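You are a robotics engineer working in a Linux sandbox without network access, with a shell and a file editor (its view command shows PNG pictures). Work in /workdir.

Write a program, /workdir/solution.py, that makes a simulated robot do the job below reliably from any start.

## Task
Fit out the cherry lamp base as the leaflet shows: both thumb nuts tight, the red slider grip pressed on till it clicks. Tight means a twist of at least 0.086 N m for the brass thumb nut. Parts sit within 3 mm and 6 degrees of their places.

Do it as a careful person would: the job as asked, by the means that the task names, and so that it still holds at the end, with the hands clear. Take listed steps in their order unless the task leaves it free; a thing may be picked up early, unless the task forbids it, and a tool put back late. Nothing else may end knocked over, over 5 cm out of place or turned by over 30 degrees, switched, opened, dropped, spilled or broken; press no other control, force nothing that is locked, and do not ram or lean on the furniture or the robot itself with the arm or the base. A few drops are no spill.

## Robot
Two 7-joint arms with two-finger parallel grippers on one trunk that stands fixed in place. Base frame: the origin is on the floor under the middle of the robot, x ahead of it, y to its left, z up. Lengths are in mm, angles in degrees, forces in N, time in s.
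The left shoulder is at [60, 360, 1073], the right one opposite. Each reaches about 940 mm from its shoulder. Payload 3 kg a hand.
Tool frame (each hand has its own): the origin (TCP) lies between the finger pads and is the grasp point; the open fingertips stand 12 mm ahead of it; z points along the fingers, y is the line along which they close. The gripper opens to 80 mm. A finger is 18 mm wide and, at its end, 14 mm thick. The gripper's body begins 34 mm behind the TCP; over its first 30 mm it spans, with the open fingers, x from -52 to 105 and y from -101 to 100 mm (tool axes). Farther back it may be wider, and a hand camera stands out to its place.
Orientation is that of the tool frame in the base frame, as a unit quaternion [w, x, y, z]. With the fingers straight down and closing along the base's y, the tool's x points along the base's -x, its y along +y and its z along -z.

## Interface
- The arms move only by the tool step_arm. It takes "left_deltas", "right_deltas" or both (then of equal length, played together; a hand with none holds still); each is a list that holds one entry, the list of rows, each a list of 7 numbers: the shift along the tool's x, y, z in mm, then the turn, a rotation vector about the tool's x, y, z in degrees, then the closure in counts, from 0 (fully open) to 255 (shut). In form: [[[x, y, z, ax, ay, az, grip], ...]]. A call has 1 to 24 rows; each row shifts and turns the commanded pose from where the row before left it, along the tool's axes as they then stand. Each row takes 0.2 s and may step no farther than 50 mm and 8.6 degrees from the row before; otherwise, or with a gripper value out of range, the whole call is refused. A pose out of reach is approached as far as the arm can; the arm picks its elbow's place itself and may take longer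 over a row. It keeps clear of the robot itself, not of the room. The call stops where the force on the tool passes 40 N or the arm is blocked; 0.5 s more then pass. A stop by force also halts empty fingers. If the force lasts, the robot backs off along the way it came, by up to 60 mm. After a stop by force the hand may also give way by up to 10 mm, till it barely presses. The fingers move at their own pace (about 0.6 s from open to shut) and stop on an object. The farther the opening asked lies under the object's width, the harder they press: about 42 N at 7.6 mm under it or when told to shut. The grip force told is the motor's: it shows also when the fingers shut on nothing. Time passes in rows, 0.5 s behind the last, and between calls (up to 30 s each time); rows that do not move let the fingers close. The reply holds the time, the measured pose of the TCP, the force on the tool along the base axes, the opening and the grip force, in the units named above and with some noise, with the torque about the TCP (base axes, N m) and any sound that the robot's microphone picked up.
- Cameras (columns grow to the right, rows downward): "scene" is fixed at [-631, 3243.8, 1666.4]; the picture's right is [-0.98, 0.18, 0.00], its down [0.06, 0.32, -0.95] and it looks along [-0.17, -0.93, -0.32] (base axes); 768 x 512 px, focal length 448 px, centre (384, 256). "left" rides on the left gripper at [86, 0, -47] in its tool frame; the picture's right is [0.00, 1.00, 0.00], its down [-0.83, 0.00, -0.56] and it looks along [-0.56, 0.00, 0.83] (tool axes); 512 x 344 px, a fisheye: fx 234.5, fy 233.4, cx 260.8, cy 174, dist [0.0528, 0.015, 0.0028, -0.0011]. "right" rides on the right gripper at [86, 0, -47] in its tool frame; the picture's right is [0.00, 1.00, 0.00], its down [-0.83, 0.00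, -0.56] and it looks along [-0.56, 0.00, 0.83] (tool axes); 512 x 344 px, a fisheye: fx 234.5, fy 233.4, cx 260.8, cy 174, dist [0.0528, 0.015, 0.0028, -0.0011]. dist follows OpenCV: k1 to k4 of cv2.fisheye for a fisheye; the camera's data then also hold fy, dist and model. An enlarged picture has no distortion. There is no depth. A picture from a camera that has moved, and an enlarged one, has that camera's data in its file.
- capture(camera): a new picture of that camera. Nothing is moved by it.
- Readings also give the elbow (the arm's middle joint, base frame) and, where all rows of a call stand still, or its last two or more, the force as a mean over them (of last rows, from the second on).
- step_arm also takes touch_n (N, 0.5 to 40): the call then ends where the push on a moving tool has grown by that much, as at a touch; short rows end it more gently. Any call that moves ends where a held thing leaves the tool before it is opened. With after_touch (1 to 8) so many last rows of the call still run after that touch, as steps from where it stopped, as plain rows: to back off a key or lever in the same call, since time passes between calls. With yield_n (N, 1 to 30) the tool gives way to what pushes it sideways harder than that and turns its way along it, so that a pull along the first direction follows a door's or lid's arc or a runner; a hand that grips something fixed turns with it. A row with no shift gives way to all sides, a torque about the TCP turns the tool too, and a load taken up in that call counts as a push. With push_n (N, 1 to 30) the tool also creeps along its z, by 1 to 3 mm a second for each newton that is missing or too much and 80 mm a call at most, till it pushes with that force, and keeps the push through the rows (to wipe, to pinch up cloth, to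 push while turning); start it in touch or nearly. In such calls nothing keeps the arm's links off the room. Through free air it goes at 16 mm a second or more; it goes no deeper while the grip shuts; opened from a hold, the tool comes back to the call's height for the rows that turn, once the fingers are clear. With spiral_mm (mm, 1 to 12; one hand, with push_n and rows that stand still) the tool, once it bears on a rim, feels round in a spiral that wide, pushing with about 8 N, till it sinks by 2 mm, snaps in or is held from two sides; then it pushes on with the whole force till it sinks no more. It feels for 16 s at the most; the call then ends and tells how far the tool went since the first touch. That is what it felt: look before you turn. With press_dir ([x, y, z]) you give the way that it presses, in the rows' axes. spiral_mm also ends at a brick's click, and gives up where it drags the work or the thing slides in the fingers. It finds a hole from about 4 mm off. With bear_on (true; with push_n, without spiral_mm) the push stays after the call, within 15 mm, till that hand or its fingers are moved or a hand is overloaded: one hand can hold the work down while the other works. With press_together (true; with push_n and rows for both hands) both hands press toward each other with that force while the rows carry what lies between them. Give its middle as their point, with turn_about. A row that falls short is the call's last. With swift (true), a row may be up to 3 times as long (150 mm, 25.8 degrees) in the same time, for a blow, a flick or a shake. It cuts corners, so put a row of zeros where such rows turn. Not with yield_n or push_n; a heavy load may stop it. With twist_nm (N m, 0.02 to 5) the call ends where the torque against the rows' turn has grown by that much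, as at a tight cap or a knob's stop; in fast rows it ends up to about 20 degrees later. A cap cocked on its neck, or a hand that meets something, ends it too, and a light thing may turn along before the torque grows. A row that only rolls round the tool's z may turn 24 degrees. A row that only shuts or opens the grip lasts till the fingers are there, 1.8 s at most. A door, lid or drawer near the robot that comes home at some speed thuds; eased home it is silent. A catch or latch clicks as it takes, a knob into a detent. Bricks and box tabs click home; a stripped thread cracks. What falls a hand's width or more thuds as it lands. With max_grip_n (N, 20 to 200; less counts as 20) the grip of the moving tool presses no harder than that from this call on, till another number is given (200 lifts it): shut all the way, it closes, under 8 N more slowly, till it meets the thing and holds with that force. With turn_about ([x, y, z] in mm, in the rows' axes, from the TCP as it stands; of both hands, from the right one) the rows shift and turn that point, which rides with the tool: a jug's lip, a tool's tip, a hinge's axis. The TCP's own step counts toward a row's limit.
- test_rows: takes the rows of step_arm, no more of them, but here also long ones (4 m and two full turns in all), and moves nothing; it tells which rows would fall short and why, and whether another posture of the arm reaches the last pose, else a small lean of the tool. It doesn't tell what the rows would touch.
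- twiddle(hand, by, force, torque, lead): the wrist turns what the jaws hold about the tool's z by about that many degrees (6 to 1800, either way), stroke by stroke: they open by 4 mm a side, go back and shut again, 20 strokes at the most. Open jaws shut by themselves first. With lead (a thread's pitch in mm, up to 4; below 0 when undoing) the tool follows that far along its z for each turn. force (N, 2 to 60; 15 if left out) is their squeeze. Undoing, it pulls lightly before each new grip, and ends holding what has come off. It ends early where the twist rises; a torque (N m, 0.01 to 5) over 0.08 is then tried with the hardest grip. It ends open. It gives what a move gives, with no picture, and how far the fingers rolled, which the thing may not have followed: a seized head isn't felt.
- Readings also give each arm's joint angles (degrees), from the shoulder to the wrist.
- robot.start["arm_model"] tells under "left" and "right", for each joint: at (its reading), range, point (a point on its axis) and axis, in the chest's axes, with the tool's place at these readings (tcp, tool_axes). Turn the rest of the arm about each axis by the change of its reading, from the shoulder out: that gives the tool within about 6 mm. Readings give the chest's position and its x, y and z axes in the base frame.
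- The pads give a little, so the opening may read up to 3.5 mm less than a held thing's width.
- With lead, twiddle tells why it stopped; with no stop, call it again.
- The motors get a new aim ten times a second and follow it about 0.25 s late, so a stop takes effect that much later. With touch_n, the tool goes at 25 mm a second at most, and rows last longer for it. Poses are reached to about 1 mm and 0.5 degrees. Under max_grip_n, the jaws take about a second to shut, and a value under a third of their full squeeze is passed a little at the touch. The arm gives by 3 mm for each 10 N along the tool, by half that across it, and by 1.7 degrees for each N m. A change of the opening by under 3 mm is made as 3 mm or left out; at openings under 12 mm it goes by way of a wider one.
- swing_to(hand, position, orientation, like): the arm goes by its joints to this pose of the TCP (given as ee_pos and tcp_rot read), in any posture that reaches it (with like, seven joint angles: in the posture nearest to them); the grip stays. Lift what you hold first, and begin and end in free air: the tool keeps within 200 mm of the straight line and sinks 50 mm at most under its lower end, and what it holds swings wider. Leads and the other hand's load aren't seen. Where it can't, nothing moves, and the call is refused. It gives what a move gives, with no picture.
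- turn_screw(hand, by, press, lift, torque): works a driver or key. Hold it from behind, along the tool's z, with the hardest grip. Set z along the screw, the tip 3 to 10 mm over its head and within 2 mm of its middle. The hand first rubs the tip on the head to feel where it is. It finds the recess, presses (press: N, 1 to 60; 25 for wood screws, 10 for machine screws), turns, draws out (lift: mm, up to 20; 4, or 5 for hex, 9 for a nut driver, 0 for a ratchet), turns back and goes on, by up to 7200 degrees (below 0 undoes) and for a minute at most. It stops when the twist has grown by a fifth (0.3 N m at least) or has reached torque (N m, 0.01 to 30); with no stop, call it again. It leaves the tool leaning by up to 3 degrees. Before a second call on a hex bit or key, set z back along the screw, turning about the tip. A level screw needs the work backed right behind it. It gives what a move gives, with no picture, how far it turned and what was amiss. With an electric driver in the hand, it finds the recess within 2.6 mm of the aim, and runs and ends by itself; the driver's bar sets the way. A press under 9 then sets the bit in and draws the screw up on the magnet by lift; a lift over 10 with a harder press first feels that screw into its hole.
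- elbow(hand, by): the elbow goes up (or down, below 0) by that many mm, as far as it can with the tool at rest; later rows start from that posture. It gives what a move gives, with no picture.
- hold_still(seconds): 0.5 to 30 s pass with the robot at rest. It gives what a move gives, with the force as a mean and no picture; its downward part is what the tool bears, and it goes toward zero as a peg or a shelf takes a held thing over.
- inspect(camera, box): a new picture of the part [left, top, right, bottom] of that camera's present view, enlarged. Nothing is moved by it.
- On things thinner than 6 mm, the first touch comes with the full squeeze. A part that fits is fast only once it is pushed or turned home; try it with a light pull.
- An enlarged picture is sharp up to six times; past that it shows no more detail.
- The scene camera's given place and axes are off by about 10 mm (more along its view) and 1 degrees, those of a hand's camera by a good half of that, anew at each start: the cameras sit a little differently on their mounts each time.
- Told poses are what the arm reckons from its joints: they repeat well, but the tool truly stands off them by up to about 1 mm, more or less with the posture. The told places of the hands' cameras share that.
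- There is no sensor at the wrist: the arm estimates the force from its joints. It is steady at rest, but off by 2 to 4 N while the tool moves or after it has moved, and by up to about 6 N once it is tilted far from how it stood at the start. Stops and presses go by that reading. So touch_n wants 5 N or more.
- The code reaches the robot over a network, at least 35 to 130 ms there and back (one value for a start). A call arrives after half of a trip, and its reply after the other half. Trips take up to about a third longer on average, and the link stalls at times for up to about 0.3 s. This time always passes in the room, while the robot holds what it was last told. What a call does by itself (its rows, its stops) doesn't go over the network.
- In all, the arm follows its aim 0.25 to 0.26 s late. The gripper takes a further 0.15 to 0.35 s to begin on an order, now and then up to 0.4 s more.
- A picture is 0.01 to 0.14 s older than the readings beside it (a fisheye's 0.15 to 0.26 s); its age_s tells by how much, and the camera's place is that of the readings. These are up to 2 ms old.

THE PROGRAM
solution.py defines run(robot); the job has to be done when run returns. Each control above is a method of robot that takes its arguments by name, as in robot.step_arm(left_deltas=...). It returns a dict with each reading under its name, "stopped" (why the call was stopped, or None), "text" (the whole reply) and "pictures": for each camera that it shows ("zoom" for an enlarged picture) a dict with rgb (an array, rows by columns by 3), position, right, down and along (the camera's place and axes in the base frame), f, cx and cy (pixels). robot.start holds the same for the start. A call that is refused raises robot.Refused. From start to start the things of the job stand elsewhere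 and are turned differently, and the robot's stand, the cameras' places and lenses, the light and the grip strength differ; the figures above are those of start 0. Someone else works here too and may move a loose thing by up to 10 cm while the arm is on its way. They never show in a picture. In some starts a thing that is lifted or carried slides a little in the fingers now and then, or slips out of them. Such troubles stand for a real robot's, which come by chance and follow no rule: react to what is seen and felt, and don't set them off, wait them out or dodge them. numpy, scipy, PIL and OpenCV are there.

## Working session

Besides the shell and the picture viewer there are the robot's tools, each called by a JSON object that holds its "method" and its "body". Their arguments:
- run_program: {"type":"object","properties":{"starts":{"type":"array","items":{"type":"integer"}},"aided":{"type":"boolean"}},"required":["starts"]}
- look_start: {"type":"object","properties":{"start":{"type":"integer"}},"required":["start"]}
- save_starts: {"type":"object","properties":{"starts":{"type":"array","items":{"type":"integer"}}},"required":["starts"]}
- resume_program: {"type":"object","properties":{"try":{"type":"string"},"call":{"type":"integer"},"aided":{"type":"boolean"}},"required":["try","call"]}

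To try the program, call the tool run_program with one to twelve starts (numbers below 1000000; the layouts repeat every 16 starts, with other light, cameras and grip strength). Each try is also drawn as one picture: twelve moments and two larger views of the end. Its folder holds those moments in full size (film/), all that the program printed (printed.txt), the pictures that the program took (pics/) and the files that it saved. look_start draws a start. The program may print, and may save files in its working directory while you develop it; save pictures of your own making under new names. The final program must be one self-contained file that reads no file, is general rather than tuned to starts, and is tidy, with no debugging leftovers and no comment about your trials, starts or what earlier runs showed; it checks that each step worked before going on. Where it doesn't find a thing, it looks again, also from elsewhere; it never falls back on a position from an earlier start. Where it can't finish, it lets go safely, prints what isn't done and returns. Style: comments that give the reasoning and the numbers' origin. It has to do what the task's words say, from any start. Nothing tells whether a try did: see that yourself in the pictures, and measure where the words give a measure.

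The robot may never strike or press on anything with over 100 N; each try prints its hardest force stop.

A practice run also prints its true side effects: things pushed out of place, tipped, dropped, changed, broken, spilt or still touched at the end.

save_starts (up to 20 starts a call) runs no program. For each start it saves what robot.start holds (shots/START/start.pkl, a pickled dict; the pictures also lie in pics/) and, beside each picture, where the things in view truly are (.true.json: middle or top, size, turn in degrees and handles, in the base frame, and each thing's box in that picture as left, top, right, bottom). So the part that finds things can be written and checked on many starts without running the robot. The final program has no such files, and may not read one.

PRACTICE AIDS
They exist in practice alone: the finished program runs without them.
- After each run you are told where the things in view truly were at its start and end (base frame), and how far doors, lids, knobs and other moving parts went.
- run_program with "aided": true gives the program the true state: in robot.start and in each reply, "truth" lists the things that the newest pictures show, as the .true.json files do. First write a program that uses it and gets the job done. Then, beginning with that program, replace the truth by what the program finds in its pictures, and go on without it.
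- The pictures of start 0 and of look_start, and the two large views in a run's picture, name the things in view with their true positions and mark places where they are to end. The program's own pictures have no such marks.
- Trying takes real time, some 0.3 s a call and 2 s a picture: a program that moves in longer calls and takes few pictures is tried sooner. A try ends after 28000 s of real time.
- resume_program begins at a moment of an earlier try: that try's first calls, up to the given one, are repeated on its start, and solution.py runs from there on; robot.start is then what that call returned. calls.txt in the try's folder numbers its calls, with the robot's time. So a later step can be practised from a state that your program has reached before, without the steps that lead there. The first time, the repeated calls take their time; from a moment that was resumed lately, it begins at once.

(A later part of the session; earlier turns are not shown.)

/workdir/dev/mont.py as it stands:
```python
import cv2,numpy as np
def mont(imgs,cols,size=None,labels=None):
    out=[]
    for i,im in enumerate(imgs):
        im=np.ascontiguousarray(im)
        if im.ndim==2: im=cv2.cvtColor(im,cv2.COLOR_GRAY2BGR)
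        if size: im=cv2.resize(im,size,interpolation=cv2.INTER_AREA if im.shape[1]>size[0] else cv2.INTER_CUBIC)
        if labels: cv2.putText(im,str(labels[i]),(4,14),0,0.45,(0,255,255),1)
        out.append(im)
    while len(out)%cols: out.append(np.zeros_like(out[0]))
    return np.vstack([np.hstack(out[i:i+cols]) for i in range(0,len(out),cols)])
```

View /workdir/dev/v.png

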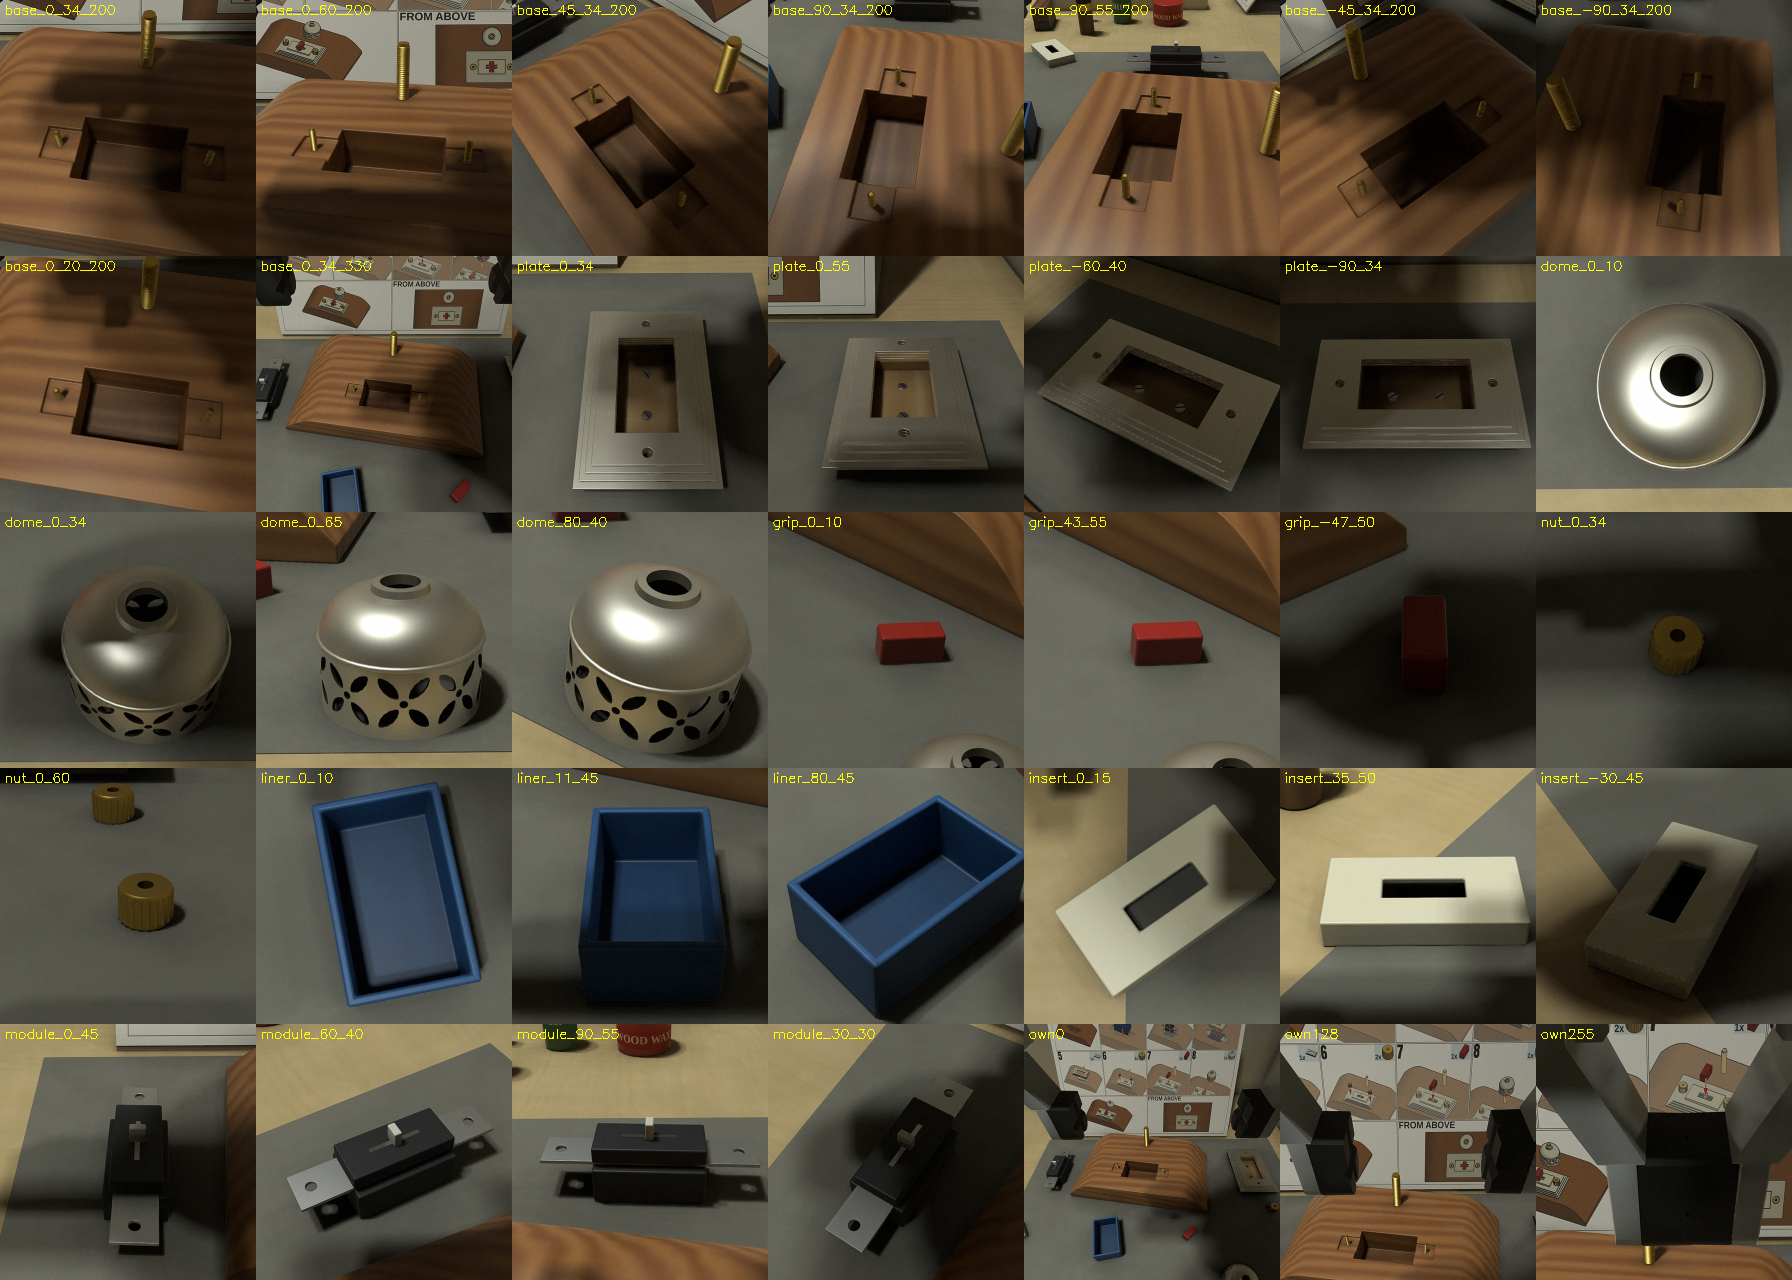

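```bash
cd /workdir/dev; python3 -c "
import pickle,cv2,glob
s=pickle.load(open('../runs/008_start1/shots.pkl','rb'))
for k,v in s.items(): print(k,v[2]['right_ee_pos'],v[2]['right_joint angles'],v[2]['right_elbow'])
"
```

```text
base_0_34_200 [744.4, -168.1, 913.6] [6.7, 38.8, 11.3, 86.0, -8.5, 56.2, 20.4] [316.9, -313.2, 1268.1]
base_0_60_200 [695.2, -170.5, 890.2] [17.8, 27.1, -2.9, 118.2, -27.4, 11.2, 41.1] [267.9, -298.0, 1316.9]
base_45_34_200 [751.0, -188.3, 913.3] [-2.6, 40.6, 21.2, 85.4, -16.2, 57.4, -21.9] [325.1, -341.9, 1263.0]
base_90_34_200 [770.3, -196.0, 913.7] [-7.3, 45.3, 27.7, 79.7, -22.7, 60.5, -65.7] [339.0, -357.0, 1243.0]
base_90_55_200 [770.3, -236.7, 896.0] [-24.4, 48.5, 39.1, 86.5, -9.7, 51.2, -80.5] [335.9, -428.1, 1234.1]
base_-45_34_200 [751.7, -151.4, 913.1] [15.0, 40.4, 2.2, 82.6, -1.5, 57.2, 62.7] [318.0, -287.0, 1259.9]
base_-90_34_200 [770.1, -144.1, 913.5] [20.9, 44.7, -5.7, 75.3, 5.0, 60.3, 104.4] [325.0, -267.8, 1240.0]
base_0_20_200 [773.3, -169.7, 916.1] [9.3, 57.7, 9.5, 50.1, -4.2, 86.3, 16.0] [364.1, -297.0, 1173.2]
base_0_34_330 [670.9, -170.3, 1020.9] [4.9, 18.9, 13.8, 101.1, -5.1, 60.9, 20.5] [236.0, -325.1, 1345.8]
plate_0_34 [749.3, -411.9, 900.3] [-9.7, 36.0, 6.4, 92.4, -5.0, 52.1, -1.4] [309.9, -393.1, 1280.0]
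plate_0_55 [701.1, -411.7, 874.2] [-12.6, 26.7, 7.4, 121.5, -4.3, 11.5, -2.5] [272.2, -396.0, 1318.0]
plate_-60_40 [763.1, -362.3, 893.5] [10.4, 37.6, -11.5, 92.4, 2.7, 47.8, 59.5] [315.8, -330.2, 1274.0]
plate_-90_34 [791.7, -369.4, 899.7] [9.6, 44.4, -14.0, 79.2, 11.6, 58.0, 83.3] [338.2, -333.1, 1243.1]
dome_0_10 [585.2, -325.1, 876.5] [2.6, 24.9, 0.9, 111.9, 1.1, 67.4, 3.0] [268.0, -348.9, 1325.0]
dome_0_34 [535.1, -324.8, 876.5] [3.4, 8.0, 0.9, 141.9, -0.1, 30.5, 4.4] [185.1, -350.9, 1375.0]
dome_0_65 [478.1, -325.0, 845.8] [35.9, 15.6, -31.6, 166.3, -9.0, -31.1, 16.5] [209.0, -306.0, 1358.9]
dome_80_40 [505.4, -322.1, 854.9] [-39.6, 13.3, 29.3, 151.8, -66.3, -4.8, 23.1] [196.2, -420.0, 1363.9]
grip_0_10 [512.0, -319.9, 883.9] [-70.0, 10.5, 64.8, 155.3, -41.1, 2.5, 2.0] [162.1, -421.1, 1377.0]
grip_43_55 [521.9, -318.3, 881.6] [-64.9, 12.5, 59.4, 153.3, -42.7, 2.6, 1.8] [170.9, -429.1, 1371.8]
grip_-47_50 [607.3, -223.4, 845.5] [-8.5, 24.3, 23.2, 126.0, -46.8, 31.9, 99.6] [262.1, -357.0, 1330.0]
nut_0_34 [599.6, -413.4, 876.1] [-31.1, 17.8, 24.9, 129.8, -14.8, 33.4, 9.9] [222.0, -417.0, 1351.0]
nut_0_60 [547.6, -441.6, 840.7] [-20.7, 17.9, 3.8, 150.5, -26.6, -14.5, 9.7] [225.9, -417.0, 1348.9]
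liner_0_10 [653.5, -114.3, 871.6] [-10.3, 53.0, 42.8, 80.0, -22.8, 81.5, 34.2] [354.2, -357.0, 1215.1]
liner_11_45 [583.1, -125.1, 863.8] [-19.2, 27.3, 41.3, 127.1, -43.9, 27.3, 44.5] [266.8, -374.1, 1324.9]
liner_80_45 [608.6, -146.3, 866.2] [-33.5, 36.2, 52.4, 123.1, -41.5, 31.1, -12.2] [285.9, -430.9, 1298.0]
insert_0_15 [645.7, 72.9, 865.4] [15.2, 65.1, 36.8, 53.4, -21.5, 84.3, 42.8] [350.9, -230.0, 1146.1]
insert_35_50 [584.6, 38.6, 852.2] [-0.6, 39.9, 38.2, 110.8, -49.3, 28.6, 34.8] [312.9, -312.0, 1274.0]
insert_-30_45 [590.2, 96.1, 855.9] [21.0, 43.5, 25.8, 92.1, -37.3, 49.7, 95.0] [301.1, -228.9, 1251.0]
module_0_45 [720.4, 16.2, 891.6] [7.3, 50.0, 31.8, 79.4, -37.9, 51.4, 50.5] [339.2, -280.1, 1222.9]
module_60_40 [761.6, -32.1, 898.5] [-2.2, 58.7, 42.8, 68.0, -37.0, 61.7, -19.8] [362.9, -316.1, 1185.1]
module_90_55 [790.1, -74.5, 878.2] [-14.3, 68.4, 54.5, 66.6, -34.7, 57.9, -60.1] [377.8, -372.0, 1145.1]
module_30_30 [761.1, 0.6, 905.5] [16.1, 70.6, 33.6, 34.3, -31.7, 84.5, 4.5] [355.0, -226.9, 1113.0]
own0 [600.1, -199.6, 1001.1] [-32.1, 11.1, 50.3, 120.0, -10.6, 53.7, 23.8] [189.1, -366.1, 1372.9]
own128 [600.1, -199.6, 1001.0] [-32.1, 11.1, 50.2, 120.0, -10.5, 53.7, 24.3] [189.1, -366.1, 1372.9]
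own255 [600.1, -199.6, 1001.1] [-32.1, 11.1, 50.2, 120.0, -10.5, 53.7, 24.3] [189.1, -366.1, 1372.9]
```

```bash
cd /workdir/dev; python3 -c "
import pickle,cv2,glob
from mont import mont
D=[pickle.load(open(f'../shots/{s}/start.pkl','rb')) for s in range(16)]
cv2.imwrite('v.png',mont([d['pictures']['right']['rgb'][::-1,::-1,::-1] for d in D],4,(448,301),range(16)))
cv2.imwrite('v2.png',mont([D[i]['pictures']['scene']['rgb'][...,::-1] for i in (1,2,3,5,9,13)],3,(640,427),(1,2,3,5,9,13)))
"
```

```text
(no output)
```

View /workdir/dev/v.png

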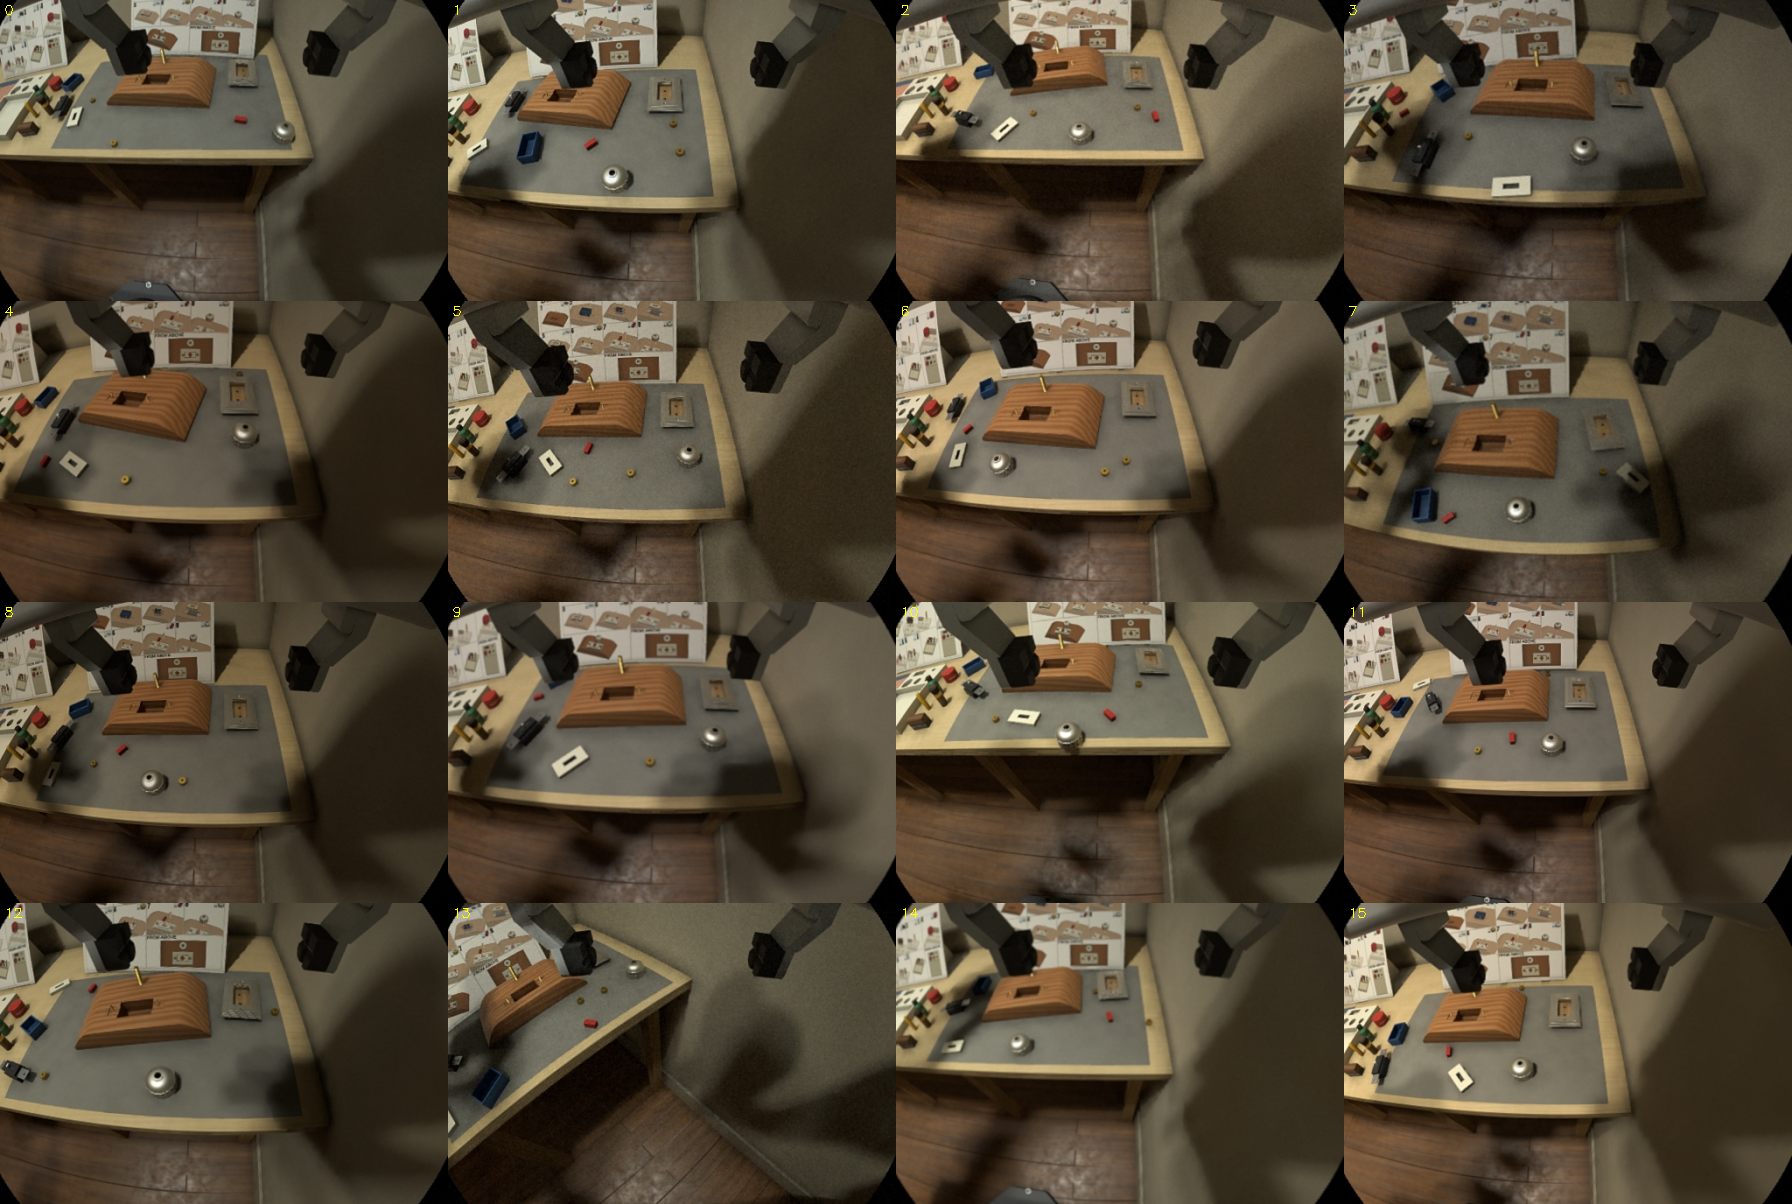

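View /workdir/dev/v2.png

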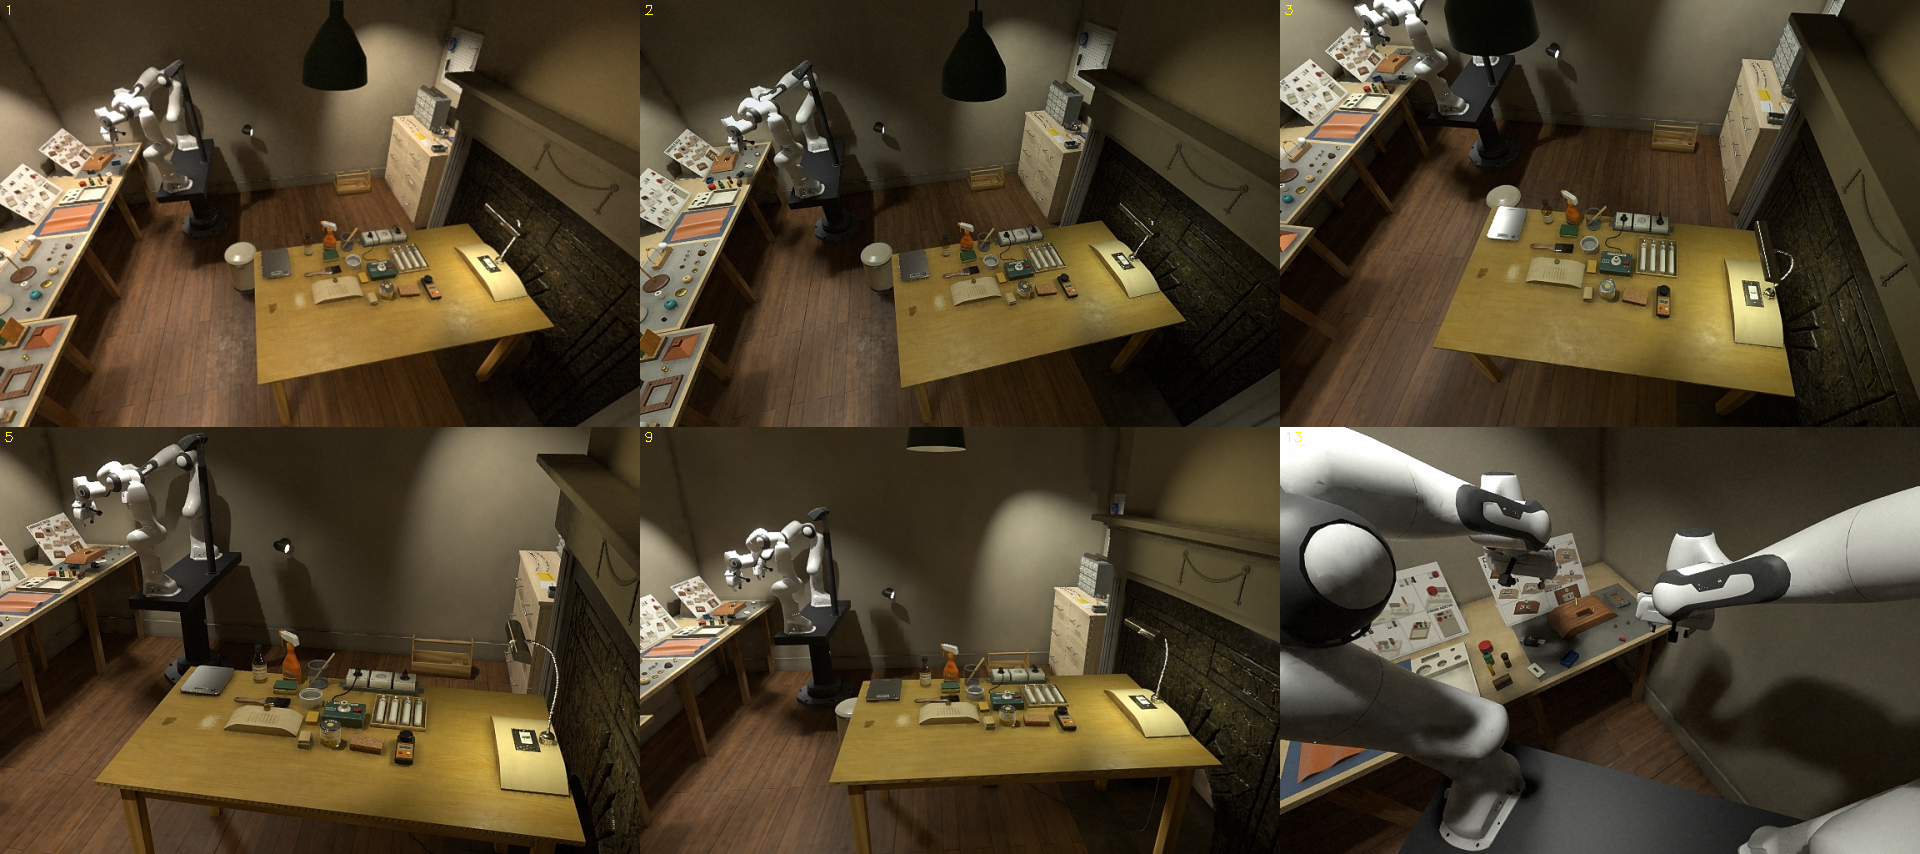

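```bash
cd /workdir/dev
cat > vis0.py <<'EOF'
import numpy as np, cv2
from scipy.spatial.transform import Rotation as Rot
def rotv(v): return cv2.Rodrigues(np.radians(np.asarray(v,float)))[0]
def frame(p=(0,0,0),R=np.eye(3)):
    T=np.eye(4);T[:3,:3]=R;T[:3,3]=p;return T
def flat(x,y,z,yaw): return frame((x,y,z),rotv((0,0,yaw)))
def nudge(d): return frame(d[:3],rotv(d[3:6]))
def apply(T,P): return np.asarray(P,float)@T[:3,:3].T+T[:3,3]
inv=np.linalg.inv
class View:
    def __init__(s,pic):
        s.pic=pic; s.rgb=pic['rgb']
        R=np.column_stack([pic['right'],pic['down'],pic['along']]); u,_,vt=np.linalg.svd(R)
        s.told=frame(pic['position'],u@vt); s.mount=np.eye(4)
        s.log=cv2.GaussianBlur(np.log(s.rgb.astype(np.float32)+12),(0,0),0.8)
    @property
    def T(s): return s.told@s.mount
    def project(s,P,T=None):
        q=apply(inv(s.T if T is None else T),P); x,y,z=q[...,0],q[...,1],q[...,2]; p=s.pic
        if 'dist' in p:
            r=np.hypot(x,y)+1e-9; th=np.arctan2(r,z); k=p['dist']; t2=th*th
            g=th*(1+t2*(k[0]+t2*(k[1]+t2*(k[2]+t2*k[3]))))/r
        else: g=1/np.maximum(z,1e-3)
        return np.stack([p['f']*g*x+p['cx'],p.get('fy',p['f'])*g*y+p['cy']],-1)-PIX
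PIX=0.5
class Shape:
    def __init__(s): s.pieces=[];s.boxes=[];s.cyls=[];s.sides=[]
    def line(s,a,b,n=None):
        a,b=np.array(a,float),np.array(b,float); n=n or max(1,int(round(np.linalg.norm(b-a)/6)))
        t=(np.arange(n)[:,None]+np.linspace(.15,.85,5))/n
        s.pieces+=list(a+t[...,None]*(b-a))
    def rect(s,hx,hy,z,cx=0,cy=0,n=(None,None)):
        c=[(cx-hx,cy-hy,z),(cx+hx,cy-hy,z),(cx+hx,cy+hy,z),(cx-hx,cy+hy,z)]
        for i in range(4): s.line(c[i],c[(i+1)%4],n[i%2])
    def uprights(s,hx,hy,z0,z1,cx=0,cy=0,n=None):
        for a in(-1,1):
            for b in(-1,1): s.line((cx+a*hx,cy+b*hy,z0),(cx+a*hx,cy+b*hy,z1),n)
    def ring(s,r,z,cx=0,cy=0,n=10):
        t=(np.arange(n)[:,None]+np.linspace(.1,.9,5))/n*2*np.pi
        s.pieces+=list(np.stack([cx+r*np.cos(t),cy+r*np.sin(t),z+0*t],-1))
    def box(s,x0,x1,y0,y1,z0,z1): s.boxes.append([[x0,y0,z0],[x1,y1,z1]])
    def frame_(s,hx,hy,ix,iy,z0,z1):
        s.box(-hx,-ix,-hy,hy,z0,z1);s.box(ix,hx,-hy,hy,z0,z1);s.box(-hx,hx,-hy,-iy,z0,z1);s.box(-hx,hx,iy,hy,z0,z1)
    def cyl(s,r,z0,z1,cx=0,cy=0,n=2):
        s.cyls.append((cx,cy,r,z0,z1))
        if n: s.sides.append((cx,cy,r,z0,z1,n))
    def points(s,eye):
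        out=list(s.pieces)
        for cx,cy,r,z0,z1,n in s.sides:
            d=eye[:2]-(cx,cy); a=np.arctan2(d[1],d[0]); b=np.arccos(min(r/np.hypot(*d),1))
            z=z0+(z1-z0)*(np.arange(n)[:,None]+np.linspace(.15,.85,5))/n
            for t in(a-b,a+b): out+=list(np.stack([cx+r*np.cos(t)+0*z,cy+r*np.sin(t)+0*z,z],-1))
        return np.array(out)
    def hides(s,P,eye,m=0.35):
        d=eye-P; d=np.where(abs(d)<1e-6,1e-6,d); hid=np.zeros(P.shape[:-1],bool)
        for lo,hi in s.boxes:
            a=(np.array(lo)+m-P)/d;b=(np.array(hi)-m-P)/d
            hid|=np.maximum(np.minimum(a,b).max(-1),0)<np.minimum(np.maximum(a,b).min(-1),1)
        for cx,cy,r,z0,z1 in s.cyls:
            o=P[...,:2]-(cx,cy);A=(d[...,:2]**2).sum(-1);B=(o*d[...,:2]).sum(-1);D=B*B-A*((o*o).sum(-1)-(r-m)**2)
            q=np.sqrt(np.maximum(D,0));a=(z0+m-P[...,2])/d[...,2];b=(z1-m-P[...,2])/d[...,2]
            hid|=(D>0)&(np.maximum(np.maximum((-B-q)/A,np.minimum(a,b)),0)<np.minimum(np.minimum((-B+q)/A,np.maximum(a,b)),1))
        return hid
def peaks(view,uv,reach):
    t=uv[:,-1]-uv[:,0]; t/=np.linalg.norm(t,axis=1,keepdims=True)+1e-9; n=np.c_[-t[:,1],t[:,0]]
    o=np.arange(-reach-2,reach+2.01,1.0)
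    g=(uv[:,:,None,:]+o[None,None,:,None]*n[:,None,None,:]).astype(np.float32)
    prof=cv2.remap(view.log,g.reshape(-1,len(o),2),None,cv2.INTER_LINEAR,borderMode=cv2.BORDER_REPLICATE).reshape(len(uv),5,len(o),3).mean(1)
    e=np.linalg.norm(prof[:,2:]-prof[:,:-2],axis=-1)/2
    l,c,r=e[:,:-2],e[:,1:-1],e[:,2:]
    off=o[2:-2]+0.5*(l-r)/np.minimum(l-2*c+r,-1e-9).clip(None,-1e-9)
    st=np.where((c>=l)&(c>r),c,0)
    return n,off,st
def fit(build,x0,sig,views,reaches=(25,12,6,4,3,3),verbose=False):
    """build(x,view)->(shape,T_obj,T_cam) list"""
    x=np.array(x0,float);x0=x.copy();sig=np.array(sig,float)
    def uvs(x,v):
        out=[]
        for sh,T,C in build(x,v):
            eye=apply(inv(T),C[:3,3]); out.append(v.project(apply(T,sh.points(eye)),C))
        return np.concatenate(out)
    for reach in reaches:
        rows=[]
        for v in views:
            items=build(x,v); vis=[]
            for sh,T,C in items:
                P=apply(T,sh.points(apply(inv(T),C[:3,3]))); h=np.zeros(P.shape[:2],bool)
                for s2,T2,_ in items: h|=s2.hides(apply(inv(T2),P),apply(inv(T2),C[:3,3]))
                vis.append(~h.any(1))
            uv=uvs(x,v); vis=np.concatenate(vis)&(uv>3).all((1,2))&(uv[...,0]<v.rgb.shape[1]-4).all(1)&(uv[...,1]<v.rgb.shape[0]-4).all(1)
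            if not vis.any(): continue
            n,off,st=peaks(v,uv[vis],reach)
            J=np.stack([((uvs(x+0.01*sig*e,v)[vis,2]-uv[vis,2])*n).sum(1)/0.01 for e in np.eye(len(x))],1)
            rows.append((J,off,st)); v.dbg=(uv[vis],n)
        J,off,st=[np.concatenate(a) for a in zip(*rows)]
        w0=st**2/(st**2+0.03**2); d=np.zeros(len(x))
        for s in np.geomspace(max(reach/2.5,1),max(reach/8,0.7),8):
            r=off-(J@d)[:,None]; L=w0*np.exp(-r*r/(2*s*s)); k=L.argmax(1);i=np.arange(len(k))
            w=L[i,k]/s**2
            H=J.T@(w[:,None]*J)+np.eye(len(x))
            d=np.linalg.solve(H,J.T@(w*off[i,k])-(x-x0)/sig)
        x+=d*sig
        res=(off[i,k]-J@d)
        if verbose: print(reach,len(J),'support',round(float(L[i,k].mean()),2),'rms',round(float(np.sqrt((w*res**2).sum()/w.sum())),2))
    return x,np.sqrt(np.diag(inv(H)))*sig
def draw(v,scale=1):
    im=np.ascontiguousarray((255*(v.rgb[...,::-1]/255.)**0.6).astype(np.uint8))
    im=cv2.resize(im,None,fx=scale,fy=scale,interpolation=cv2.INTER_CUBIC)
    for p in v.dbg[0]: cv2.polylines(im,[np.int32(((p[1:4]+.5)*scale-.5)*16)],False,(0,255,0),1,cv2.LINE_AA,4)
    return im[::-1,::-1]
EOF
cat > m1.py <<'EOF'
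import pickle
from vis0 import *
from mont import mont
S=pickle.load(open('../runs/008_start1/shots.pkl','rb'))
V={k:View(v[1]) for k,v in S.items()}
def base(d):
    s=Shape(); px,py,dep,rx,ry,rd,sx,sr,sh,qy,qr,qh,y0,y1=d
    s.rect(px,py,0,n=(11,7)); s.rect(px,py,-dep,n=(11,7)); s.uprights(px,py,-dep,0,n=4)
    s.frame_(140,100,px,py,-50,-rd); s.box(-140,140,py,100,-50,0);s.box(-140,140,-60,-py,-50,0)
    for a in(-1,1):
        s.line((a*px,ry,0),(a*rx,ry,0),3);s.line((a*px,-ry,0),(a*rx,-ry,0),3);s.line((a*rx,-ry,0),(a*rx,ry,0),4)
        s.cyl(sr,-rd,sh,a*sx,0); s.ring(sr,sh,a*sx,0,6)
    s.cyl(qr,0,qh,0,qy,6); s.ring(qr-0.5,qh,0,qy)
    s.line((-80,y0,0),(80,y0,0),20);s.line((-80,y1,0),(80,y1,0),20)
    return s
if __name__=='__main__':
    names='px py dep rx ry rd sx sr sh qy qr qh y0 y1'.split()
    d0=[34.5,22.5,28,56,12.5,1.5,47,2,14,72,5,40,-55,105]
    vs=[V[k] for k in V if k.startswith('base')]
    def build(x,v): return [(base(x[10:]),flat(*x[6:10]),v.told@nudge(x[:6]))]
    x0=[0]*6+[760,-168,790,-99]+d0
    x,sd=fit(build,x0,[5,5,5,.6,.6,.6,10,10,5,3]+[3]*14,vs,(40,40,30,20,12,6,4,3),True)
    print(x[:10].round(2),sd[:10].round(2)); print({n:(round(a,2),round(b,2)) for n,a,b in zip(names,x[10:].tolist(),sd[10:].tolist())})
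    cv2.imwrite('v.png',mont([draw(v) for v in vs[:6]],3))
EOF
time python3 m1.py
```

```text
40 1300 support 0.84 rms 1.58
40 1310 support 0.91 rms 1.3
30 1315 support 0.91 rms 1.11
20 1315 support 0.89 rms 0.87
12 1319 support 0.82 rms 0.66
6 1319 support 0.68 rms 0.46
4 1319 support 0.66 rms 0.45
3 1318 support 0.66 rms 0.45
[ 3.8800e+00  1.6400e+00  6.8000e-01 -4.0000e-02  3.6000e-01  2.5000e-01
  7.5914e+02 -1.6784e+02  7.8591e+02 -9.8700e+01] [0.1  0.1  0.51 0.02 0.03 0.05 0.03 0.02 0.08 0.06]
{'px': (34.26, 0.09), 'py': (22.19, 0.06), 'dep': (29.58, 0.11), 'rx': (56.48, 0.15), 'ry': (12.01, 0.04), 'rd': (1.5, 3.0), 'sx': (46.19, 0.12), 'sr': (2.07, 0.02), 'sh': (11.52, 0.08), 'qy': (72.87, 0.19), 'qr': (1.56, 0.03), 'qh': (43.01, 0.13), 'y0': (-53.78, 0.14), 'y1': (106.13, 0.26)}
real	0m2.531s
user	0m2.007s
sys	0m0.324s
```

View /workdir/dev/v.png

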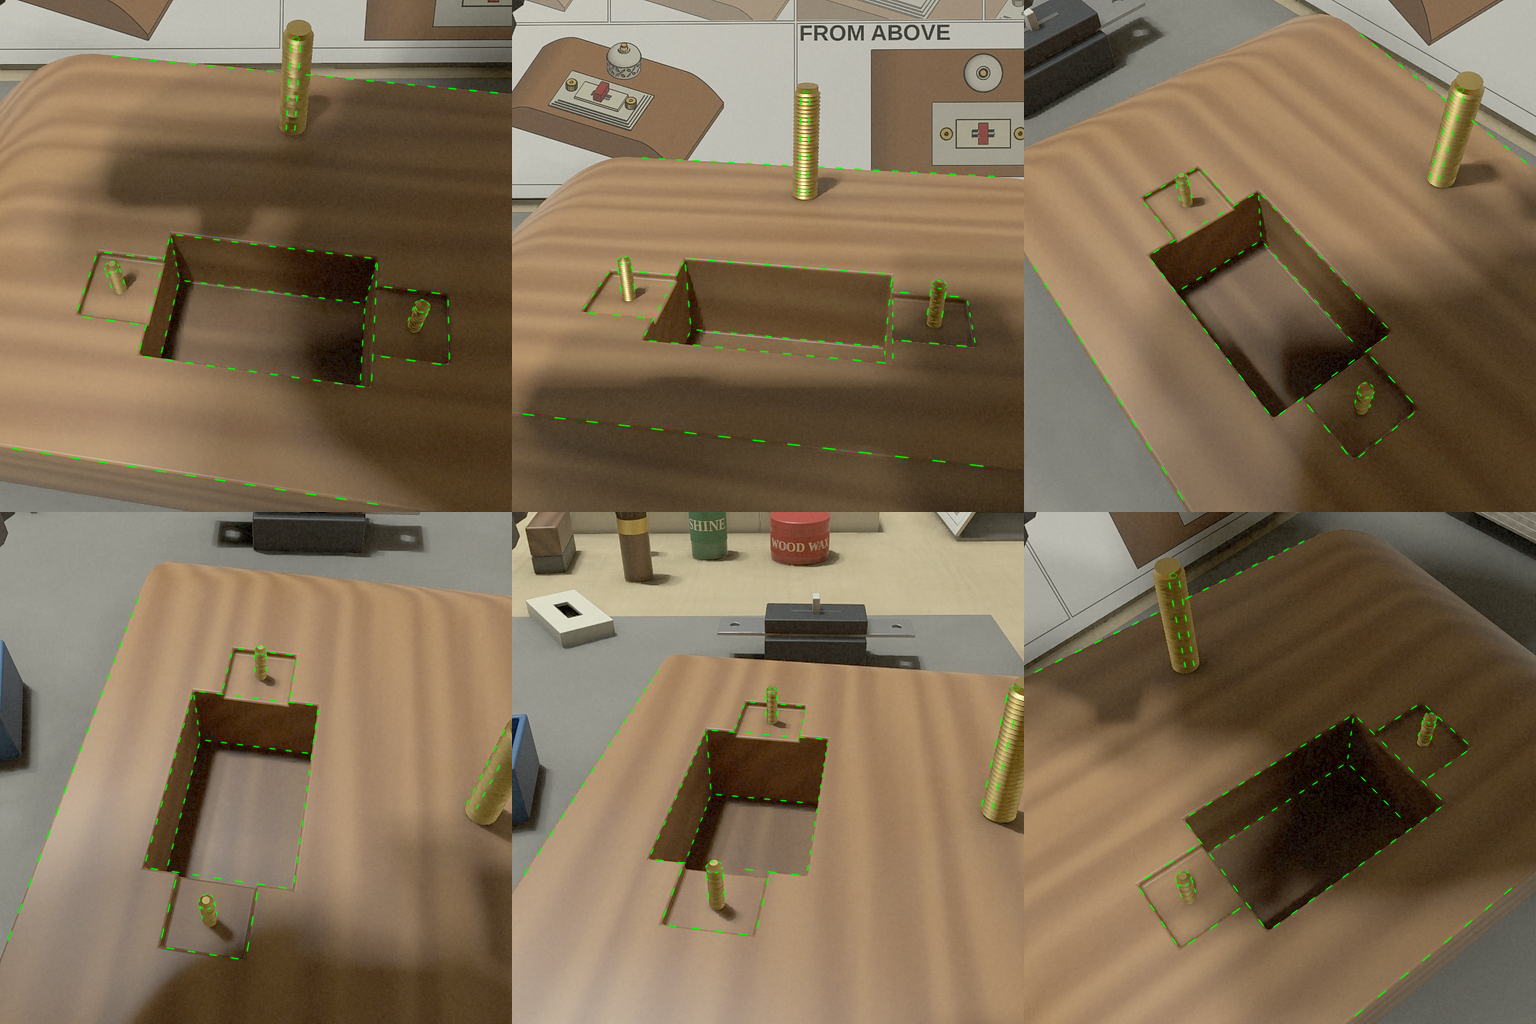

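```bash
cd /workdir/dev; cat > m2.py <<'EOF'
import pickle,sys
from vis0 import *
from mont import mont
np.set_printoptions(suppress=True,linewidth=150)
S=pickle.load(open('../runs/008_start1/shots.pkl','rb'))
V={k:View(v[1]) for k,v in S.items()}
def base(px,py,dep,rx,ry,rd,sx,sr,sh,qx,qy,qr,qh,y0,y1):
    s=Shape()
    for a in(-1,1):
        s.line((-px,a*py,0),(px,a*py,0),11); s.line((a*px,-ry,-rd),(a*px,ry,-rd),4)
        for b in(-1,1): s.line((a*px,b*ry,0),(a*px,b*py,0),2)
    s.rect(px,py,-dep,n=(11,7)); s.uprights(px,py,-dep,0,n=4)
    s.frame_(140,50,px,py,-50,-rd); s.box(-140,140,py,100,-50,0);s.box(-140,140,-53,-py,-50,0)
    for a in(-1,1):
        s.line((a*px,ry,0),(a*rx,ry,0),3);s.line((a*px,-ry,0),(a*rx,-ry,0),3);s.line((a*rx,-ry,0),(a*rx,ry,0),4)
        s.cyl(sr,-rd,sh,a*sx,0); s.ring(sr-.3,sh,a*sx,0,6)
    s.cyl(qr,0,qh,qx,qy,6); s.ring(qr-0.5,qh,qx,qy); s.ring(qr,0,qx,qy)
    s.line((-80,y0,0),(80,y0,0),20);s.line((-80,y1,0),(80,y1,0),20)
    return s
def liner(hx,hy,h,ix,iy,fl):
    s=Shape(); s.rect(hx,hy,h,n=(11,7));s.rect(ix,iy,h,n=(10,6));s.rect(hx,hy,0,n=(11,7));s.rect(ix,iy,fl,n=(10,6));s.uprights(hx,hy,0,h,n=4)
    s.frame_(hx,hy,ix,iy,0,h); s.box(-hx,hx,-hy,hy,0,fl);return s
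def insert(hx,hy,h,ix,iy):
    s=Shape(); s.rect(hx,hy,h,n=(11,6));s.rect(ix,iy,h,n=(5,2));s.rect(hx,hy,0,n=(11,6));s.uprights(hx,hy,0,h,n=2)
    s.box(-hx,hx,-hy,hy,0,h);return s
def grip(hx,hy,h):
    s=Shape(); s.rect(hx,hy,h,n=(3,6));s.rect(hx,hy,0,n=(3,6));s.uprights(hx,hy,0,h,n=3)
    s.box(-hx,hx,-hy,hy,0,h);return s
def module(lx,ly,lh,yx,yy,yz,hx,hr,ux,uy,uh,tx,ty,th,gx,gy,tc):
    s=Shape(); s.rect(lx,ly,0,n=(9,5));s.rect(lx,ly,lh,n=(9,5));s.uprights(lx,ly,0,lh,n=3); s.box(-lx,lx,-ly,ly,0,lh)
    s.rect(yx,yy,yz,n=(18,4)); s.box(-yx,yx,-yy,yy,yz-1.2,yz)
    for a in(-1,1): s.ring(hr,yz,a*hx,0,8)
    s.rect(ux,uy,uh,n=(9,4));s.rect(ux,uy,yz,n=(9,4));s.uprights(ux,uy,yz,uh,n=2);s.box(-ux,ux,-uy,uy,yz,uh)
    s.rect(tx,ty,th,tc,n=(1,2));s.uprights(tx,ty,uh,th,tc,n=2);s.box(tc-tx,tc+tx,-ty,ty,uh,th)
    s.rect(gx,gy,uh,n=(6,1))
    return s
def plate(hx,hy,h0,ax,ay,h1,bx,by,h2,cx,cy,h3,ix,iy,sx,sr):
    s=Shape()
    for x,y,h,lo in((hx,hy,h0,0),(ax,ay,h1,h0),(bx,by,h2,h1),(cx,cy,h3,h2)):
        s.rect(x,y,h,n=(16,10)); s.frame_(x,y,ix,iy,lo,h)
    s.rect(hx,hy,0,n=(16,10)); s.rect(ix,iy,h3,n=(10,6));s.rect(ix,iy,0,n=(10,6))
    for a in(-1,1): s.ring(sr,h3,a*sx,0,8)
    return s
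def dome(r,h1,r1,rc,h2,rh,h3):
    s=Shape(); s.ring(r,0,n=24);s.cyl(r,0,h1,n=3);s.ring(r1,h1,n=24);s.ring(rc,h2,n=12);s.ring(rh,h2,n=12);s.ring(rc,h3,n=12)
    s.cyl(rc,h1,h2,n=0);s.cyl(19,h1,28,n=0);s.cyl(13,h1,33,n=0)
    return s
def nut(r,h,rh,rt):
    s=Shape(); s.ring(r,0,n=12);s.cyl(r,0,h,n=2);s.ring(rt,h,n=12);s.ring(rh,h,n=8); return s
def measure(name,fn,pose,dims,cal=None,sz=0.01,sd=1.5,reaches=(20,12,8,6,4,3),sp=(2,2,2)):
    vs=[V[k] for k in V if k.startswith(name)]
    def build(x,v): return [(fn(*x[10:]),flat(*x[6:10]),v.told@nudge(x[:6]))]
    x0=list(cal if cal is not None else [3.9,1.6,.7,0,.36,.25])+pose+dims
    x,s=fit(build,x0,([.01]*6 if cal is not None else [5,5,5,.6,.6,.6])+[sp[0],sp[1],sz,sp[2]]+[sd]*len(dims),vs,reaches)
    print(name,x[:10].round(2)); print('  ',{n:round(a,2) for n,a in zip(fn.__code__.co_varnames,x[10:].tolist())})
    return x,[draw(v) for v in vs]
if __name__=='__main__':
    x,im=measure('base',base,[759,-168,786,-98.7],[34.3,22.2,29,56.5,12,1.5,46,2,11.5,0,74,5,44,-54,106],sz=5,reaches=(10,8,6,4,3))
    cal=x[:6]; ims=im[:1]
    x,im=measure('liner',liner,[630,-115,740,-169],[33.5,21.5,27,31,19,2],cal,sz=1); ims+=im[1:2]
    x,im=measure('insert',insert,[632,72,740,-55],[33.5,17.5,10,13,4.5],cal,sz=1); ims+=im[1:2]
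    x,im=measure('grip',grip,[642,-260,740,43],[6,13.5,13],cal,sz=1); ims+=im[1:2]
    x,im=measure('module',module,[790,17,740,-2],[29,16.5,19,55,11,22,46,3,28,12.5,32,2,4,40,15,1.5,0],cal,sz=.3); ims+=im[1:3]
    x,im=measure('plate',plate,[792,-412,752,0],[64,39.5,2,61,36.5,4,58,33.5,6,55,30.5,8,34.3,18.3,46,3],cal,sz=1,sd=1,reaches=(8,5,4,3,3)); ims+=im[:2]
    x,im=measure('dome',dome,[561,-325,740,0],[23,19,23.5,8.5,37,5.7,35],cal,sz=1); ims+=im[1:3]
    x,im=measure('nut',nut,[623,-442,740,0],[7.7,11,2.2,7],cal,sz=1); ims+=im[:2]
    cv2.imwrite('v.png',mont(ims,4,(448,448)))
EOF
time python3 m2.py
```

```text
base [   4.      1.56    0.81   -0.07    0.33    0.29  759.15 -167.83  786.04  -98.76]
   {'px': 34.25, 'py': 22.18, 'dep': 29.61, 'rx': 56.44, 'ry': 12.01, 'rd': 2.63, 'sx': 46.16, 'sr': 2.09, 'sh': 12.02, 'qx': 0.12, 'qy': 76.15, 'qr': 4.88, 'qh': 44.37, 'y0': -53.73, 'y1': 106.04}
liner [   4.      1.56    0.81   -0.08    0.32    0.29  630.07 -114.39  740.35 -169.24]
   {'hx': 32.64, 'hy': 21.15, 'h': 26.2, 'ix': 31.56, 'iy': 18.5, 'fl': 1.39}
insert [  4.     1.56   0.81  -0.07   0.33   0.29 632.2   71.88 740.12 -54.92]
   {'hx': 33.37, 'hy': 17.18, 'h': 9.99, 'ix': 14.02, 'iy': 4.82}
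grip [   4.      1.56    0.81   -0.07    0.32    0.29  642.25 -260.4   740.49   41.92]
   {'hx': 6.0, 'hy': 13.36, 'h': 12.57}
module [  4.     1.56   0.81  -0.07   0.34   0.29 790.01  17.14 740.58  -2.49]
   {'lx': 28.18, 'ly': 16.0, 'lh': 19.3, 'yx': 55.04, 'yy': 10.77, 'yz': 21.56, 'hx': 46.13, 'hr': 2.87, 'ux': 28.0, 'uy': 12.06, 'uh': 30.51, 'tx': 1.91, 'ty': 4.01, 'th': 39.11, 'gx': 14.12, 'gy': 1.26, 'tc': 0.03}
plate [   4.      1.56    0.81   -0.06    0.34    0.29  792.45 -411.49  753.39   -0.1 ]
   {'hx': 63.9, 'hy': 39.64, 'h0': 0.23, 'ax': 61.42, 'ay': 36.55, 'h1': 3.18, 'bx': 56.94, 'by': 33.33, 'h2': 4.27, 'cx': 53.84, 'cy': 30.08, 'h3': 5.98, 'ix': 34.22, 'iy': 18.04, 'sx': 46.15, 'sr': 2.84}
dome [   4.      1.56    0.81   -0.07    0.32    0.29  561.29 -325.33  740.08    0.01]
   {'r': 23.64, 'h1': 19.21, 'r1': 24.48, 'rc': 8.06, 'h2': 37.27, 'rh': 5.75, 'h3': 34.76}
nut [   4.      1.56    0.81   -0.07    0.32    0.29  622.72 -442.13  740.6    -0.  ]
   {'r': 8.03, 'h': 10.38, 'rh': 2.33, 'rt': 7.2}
real	0m3.673s
user	0m3.321s
sys	0m0.365s
```

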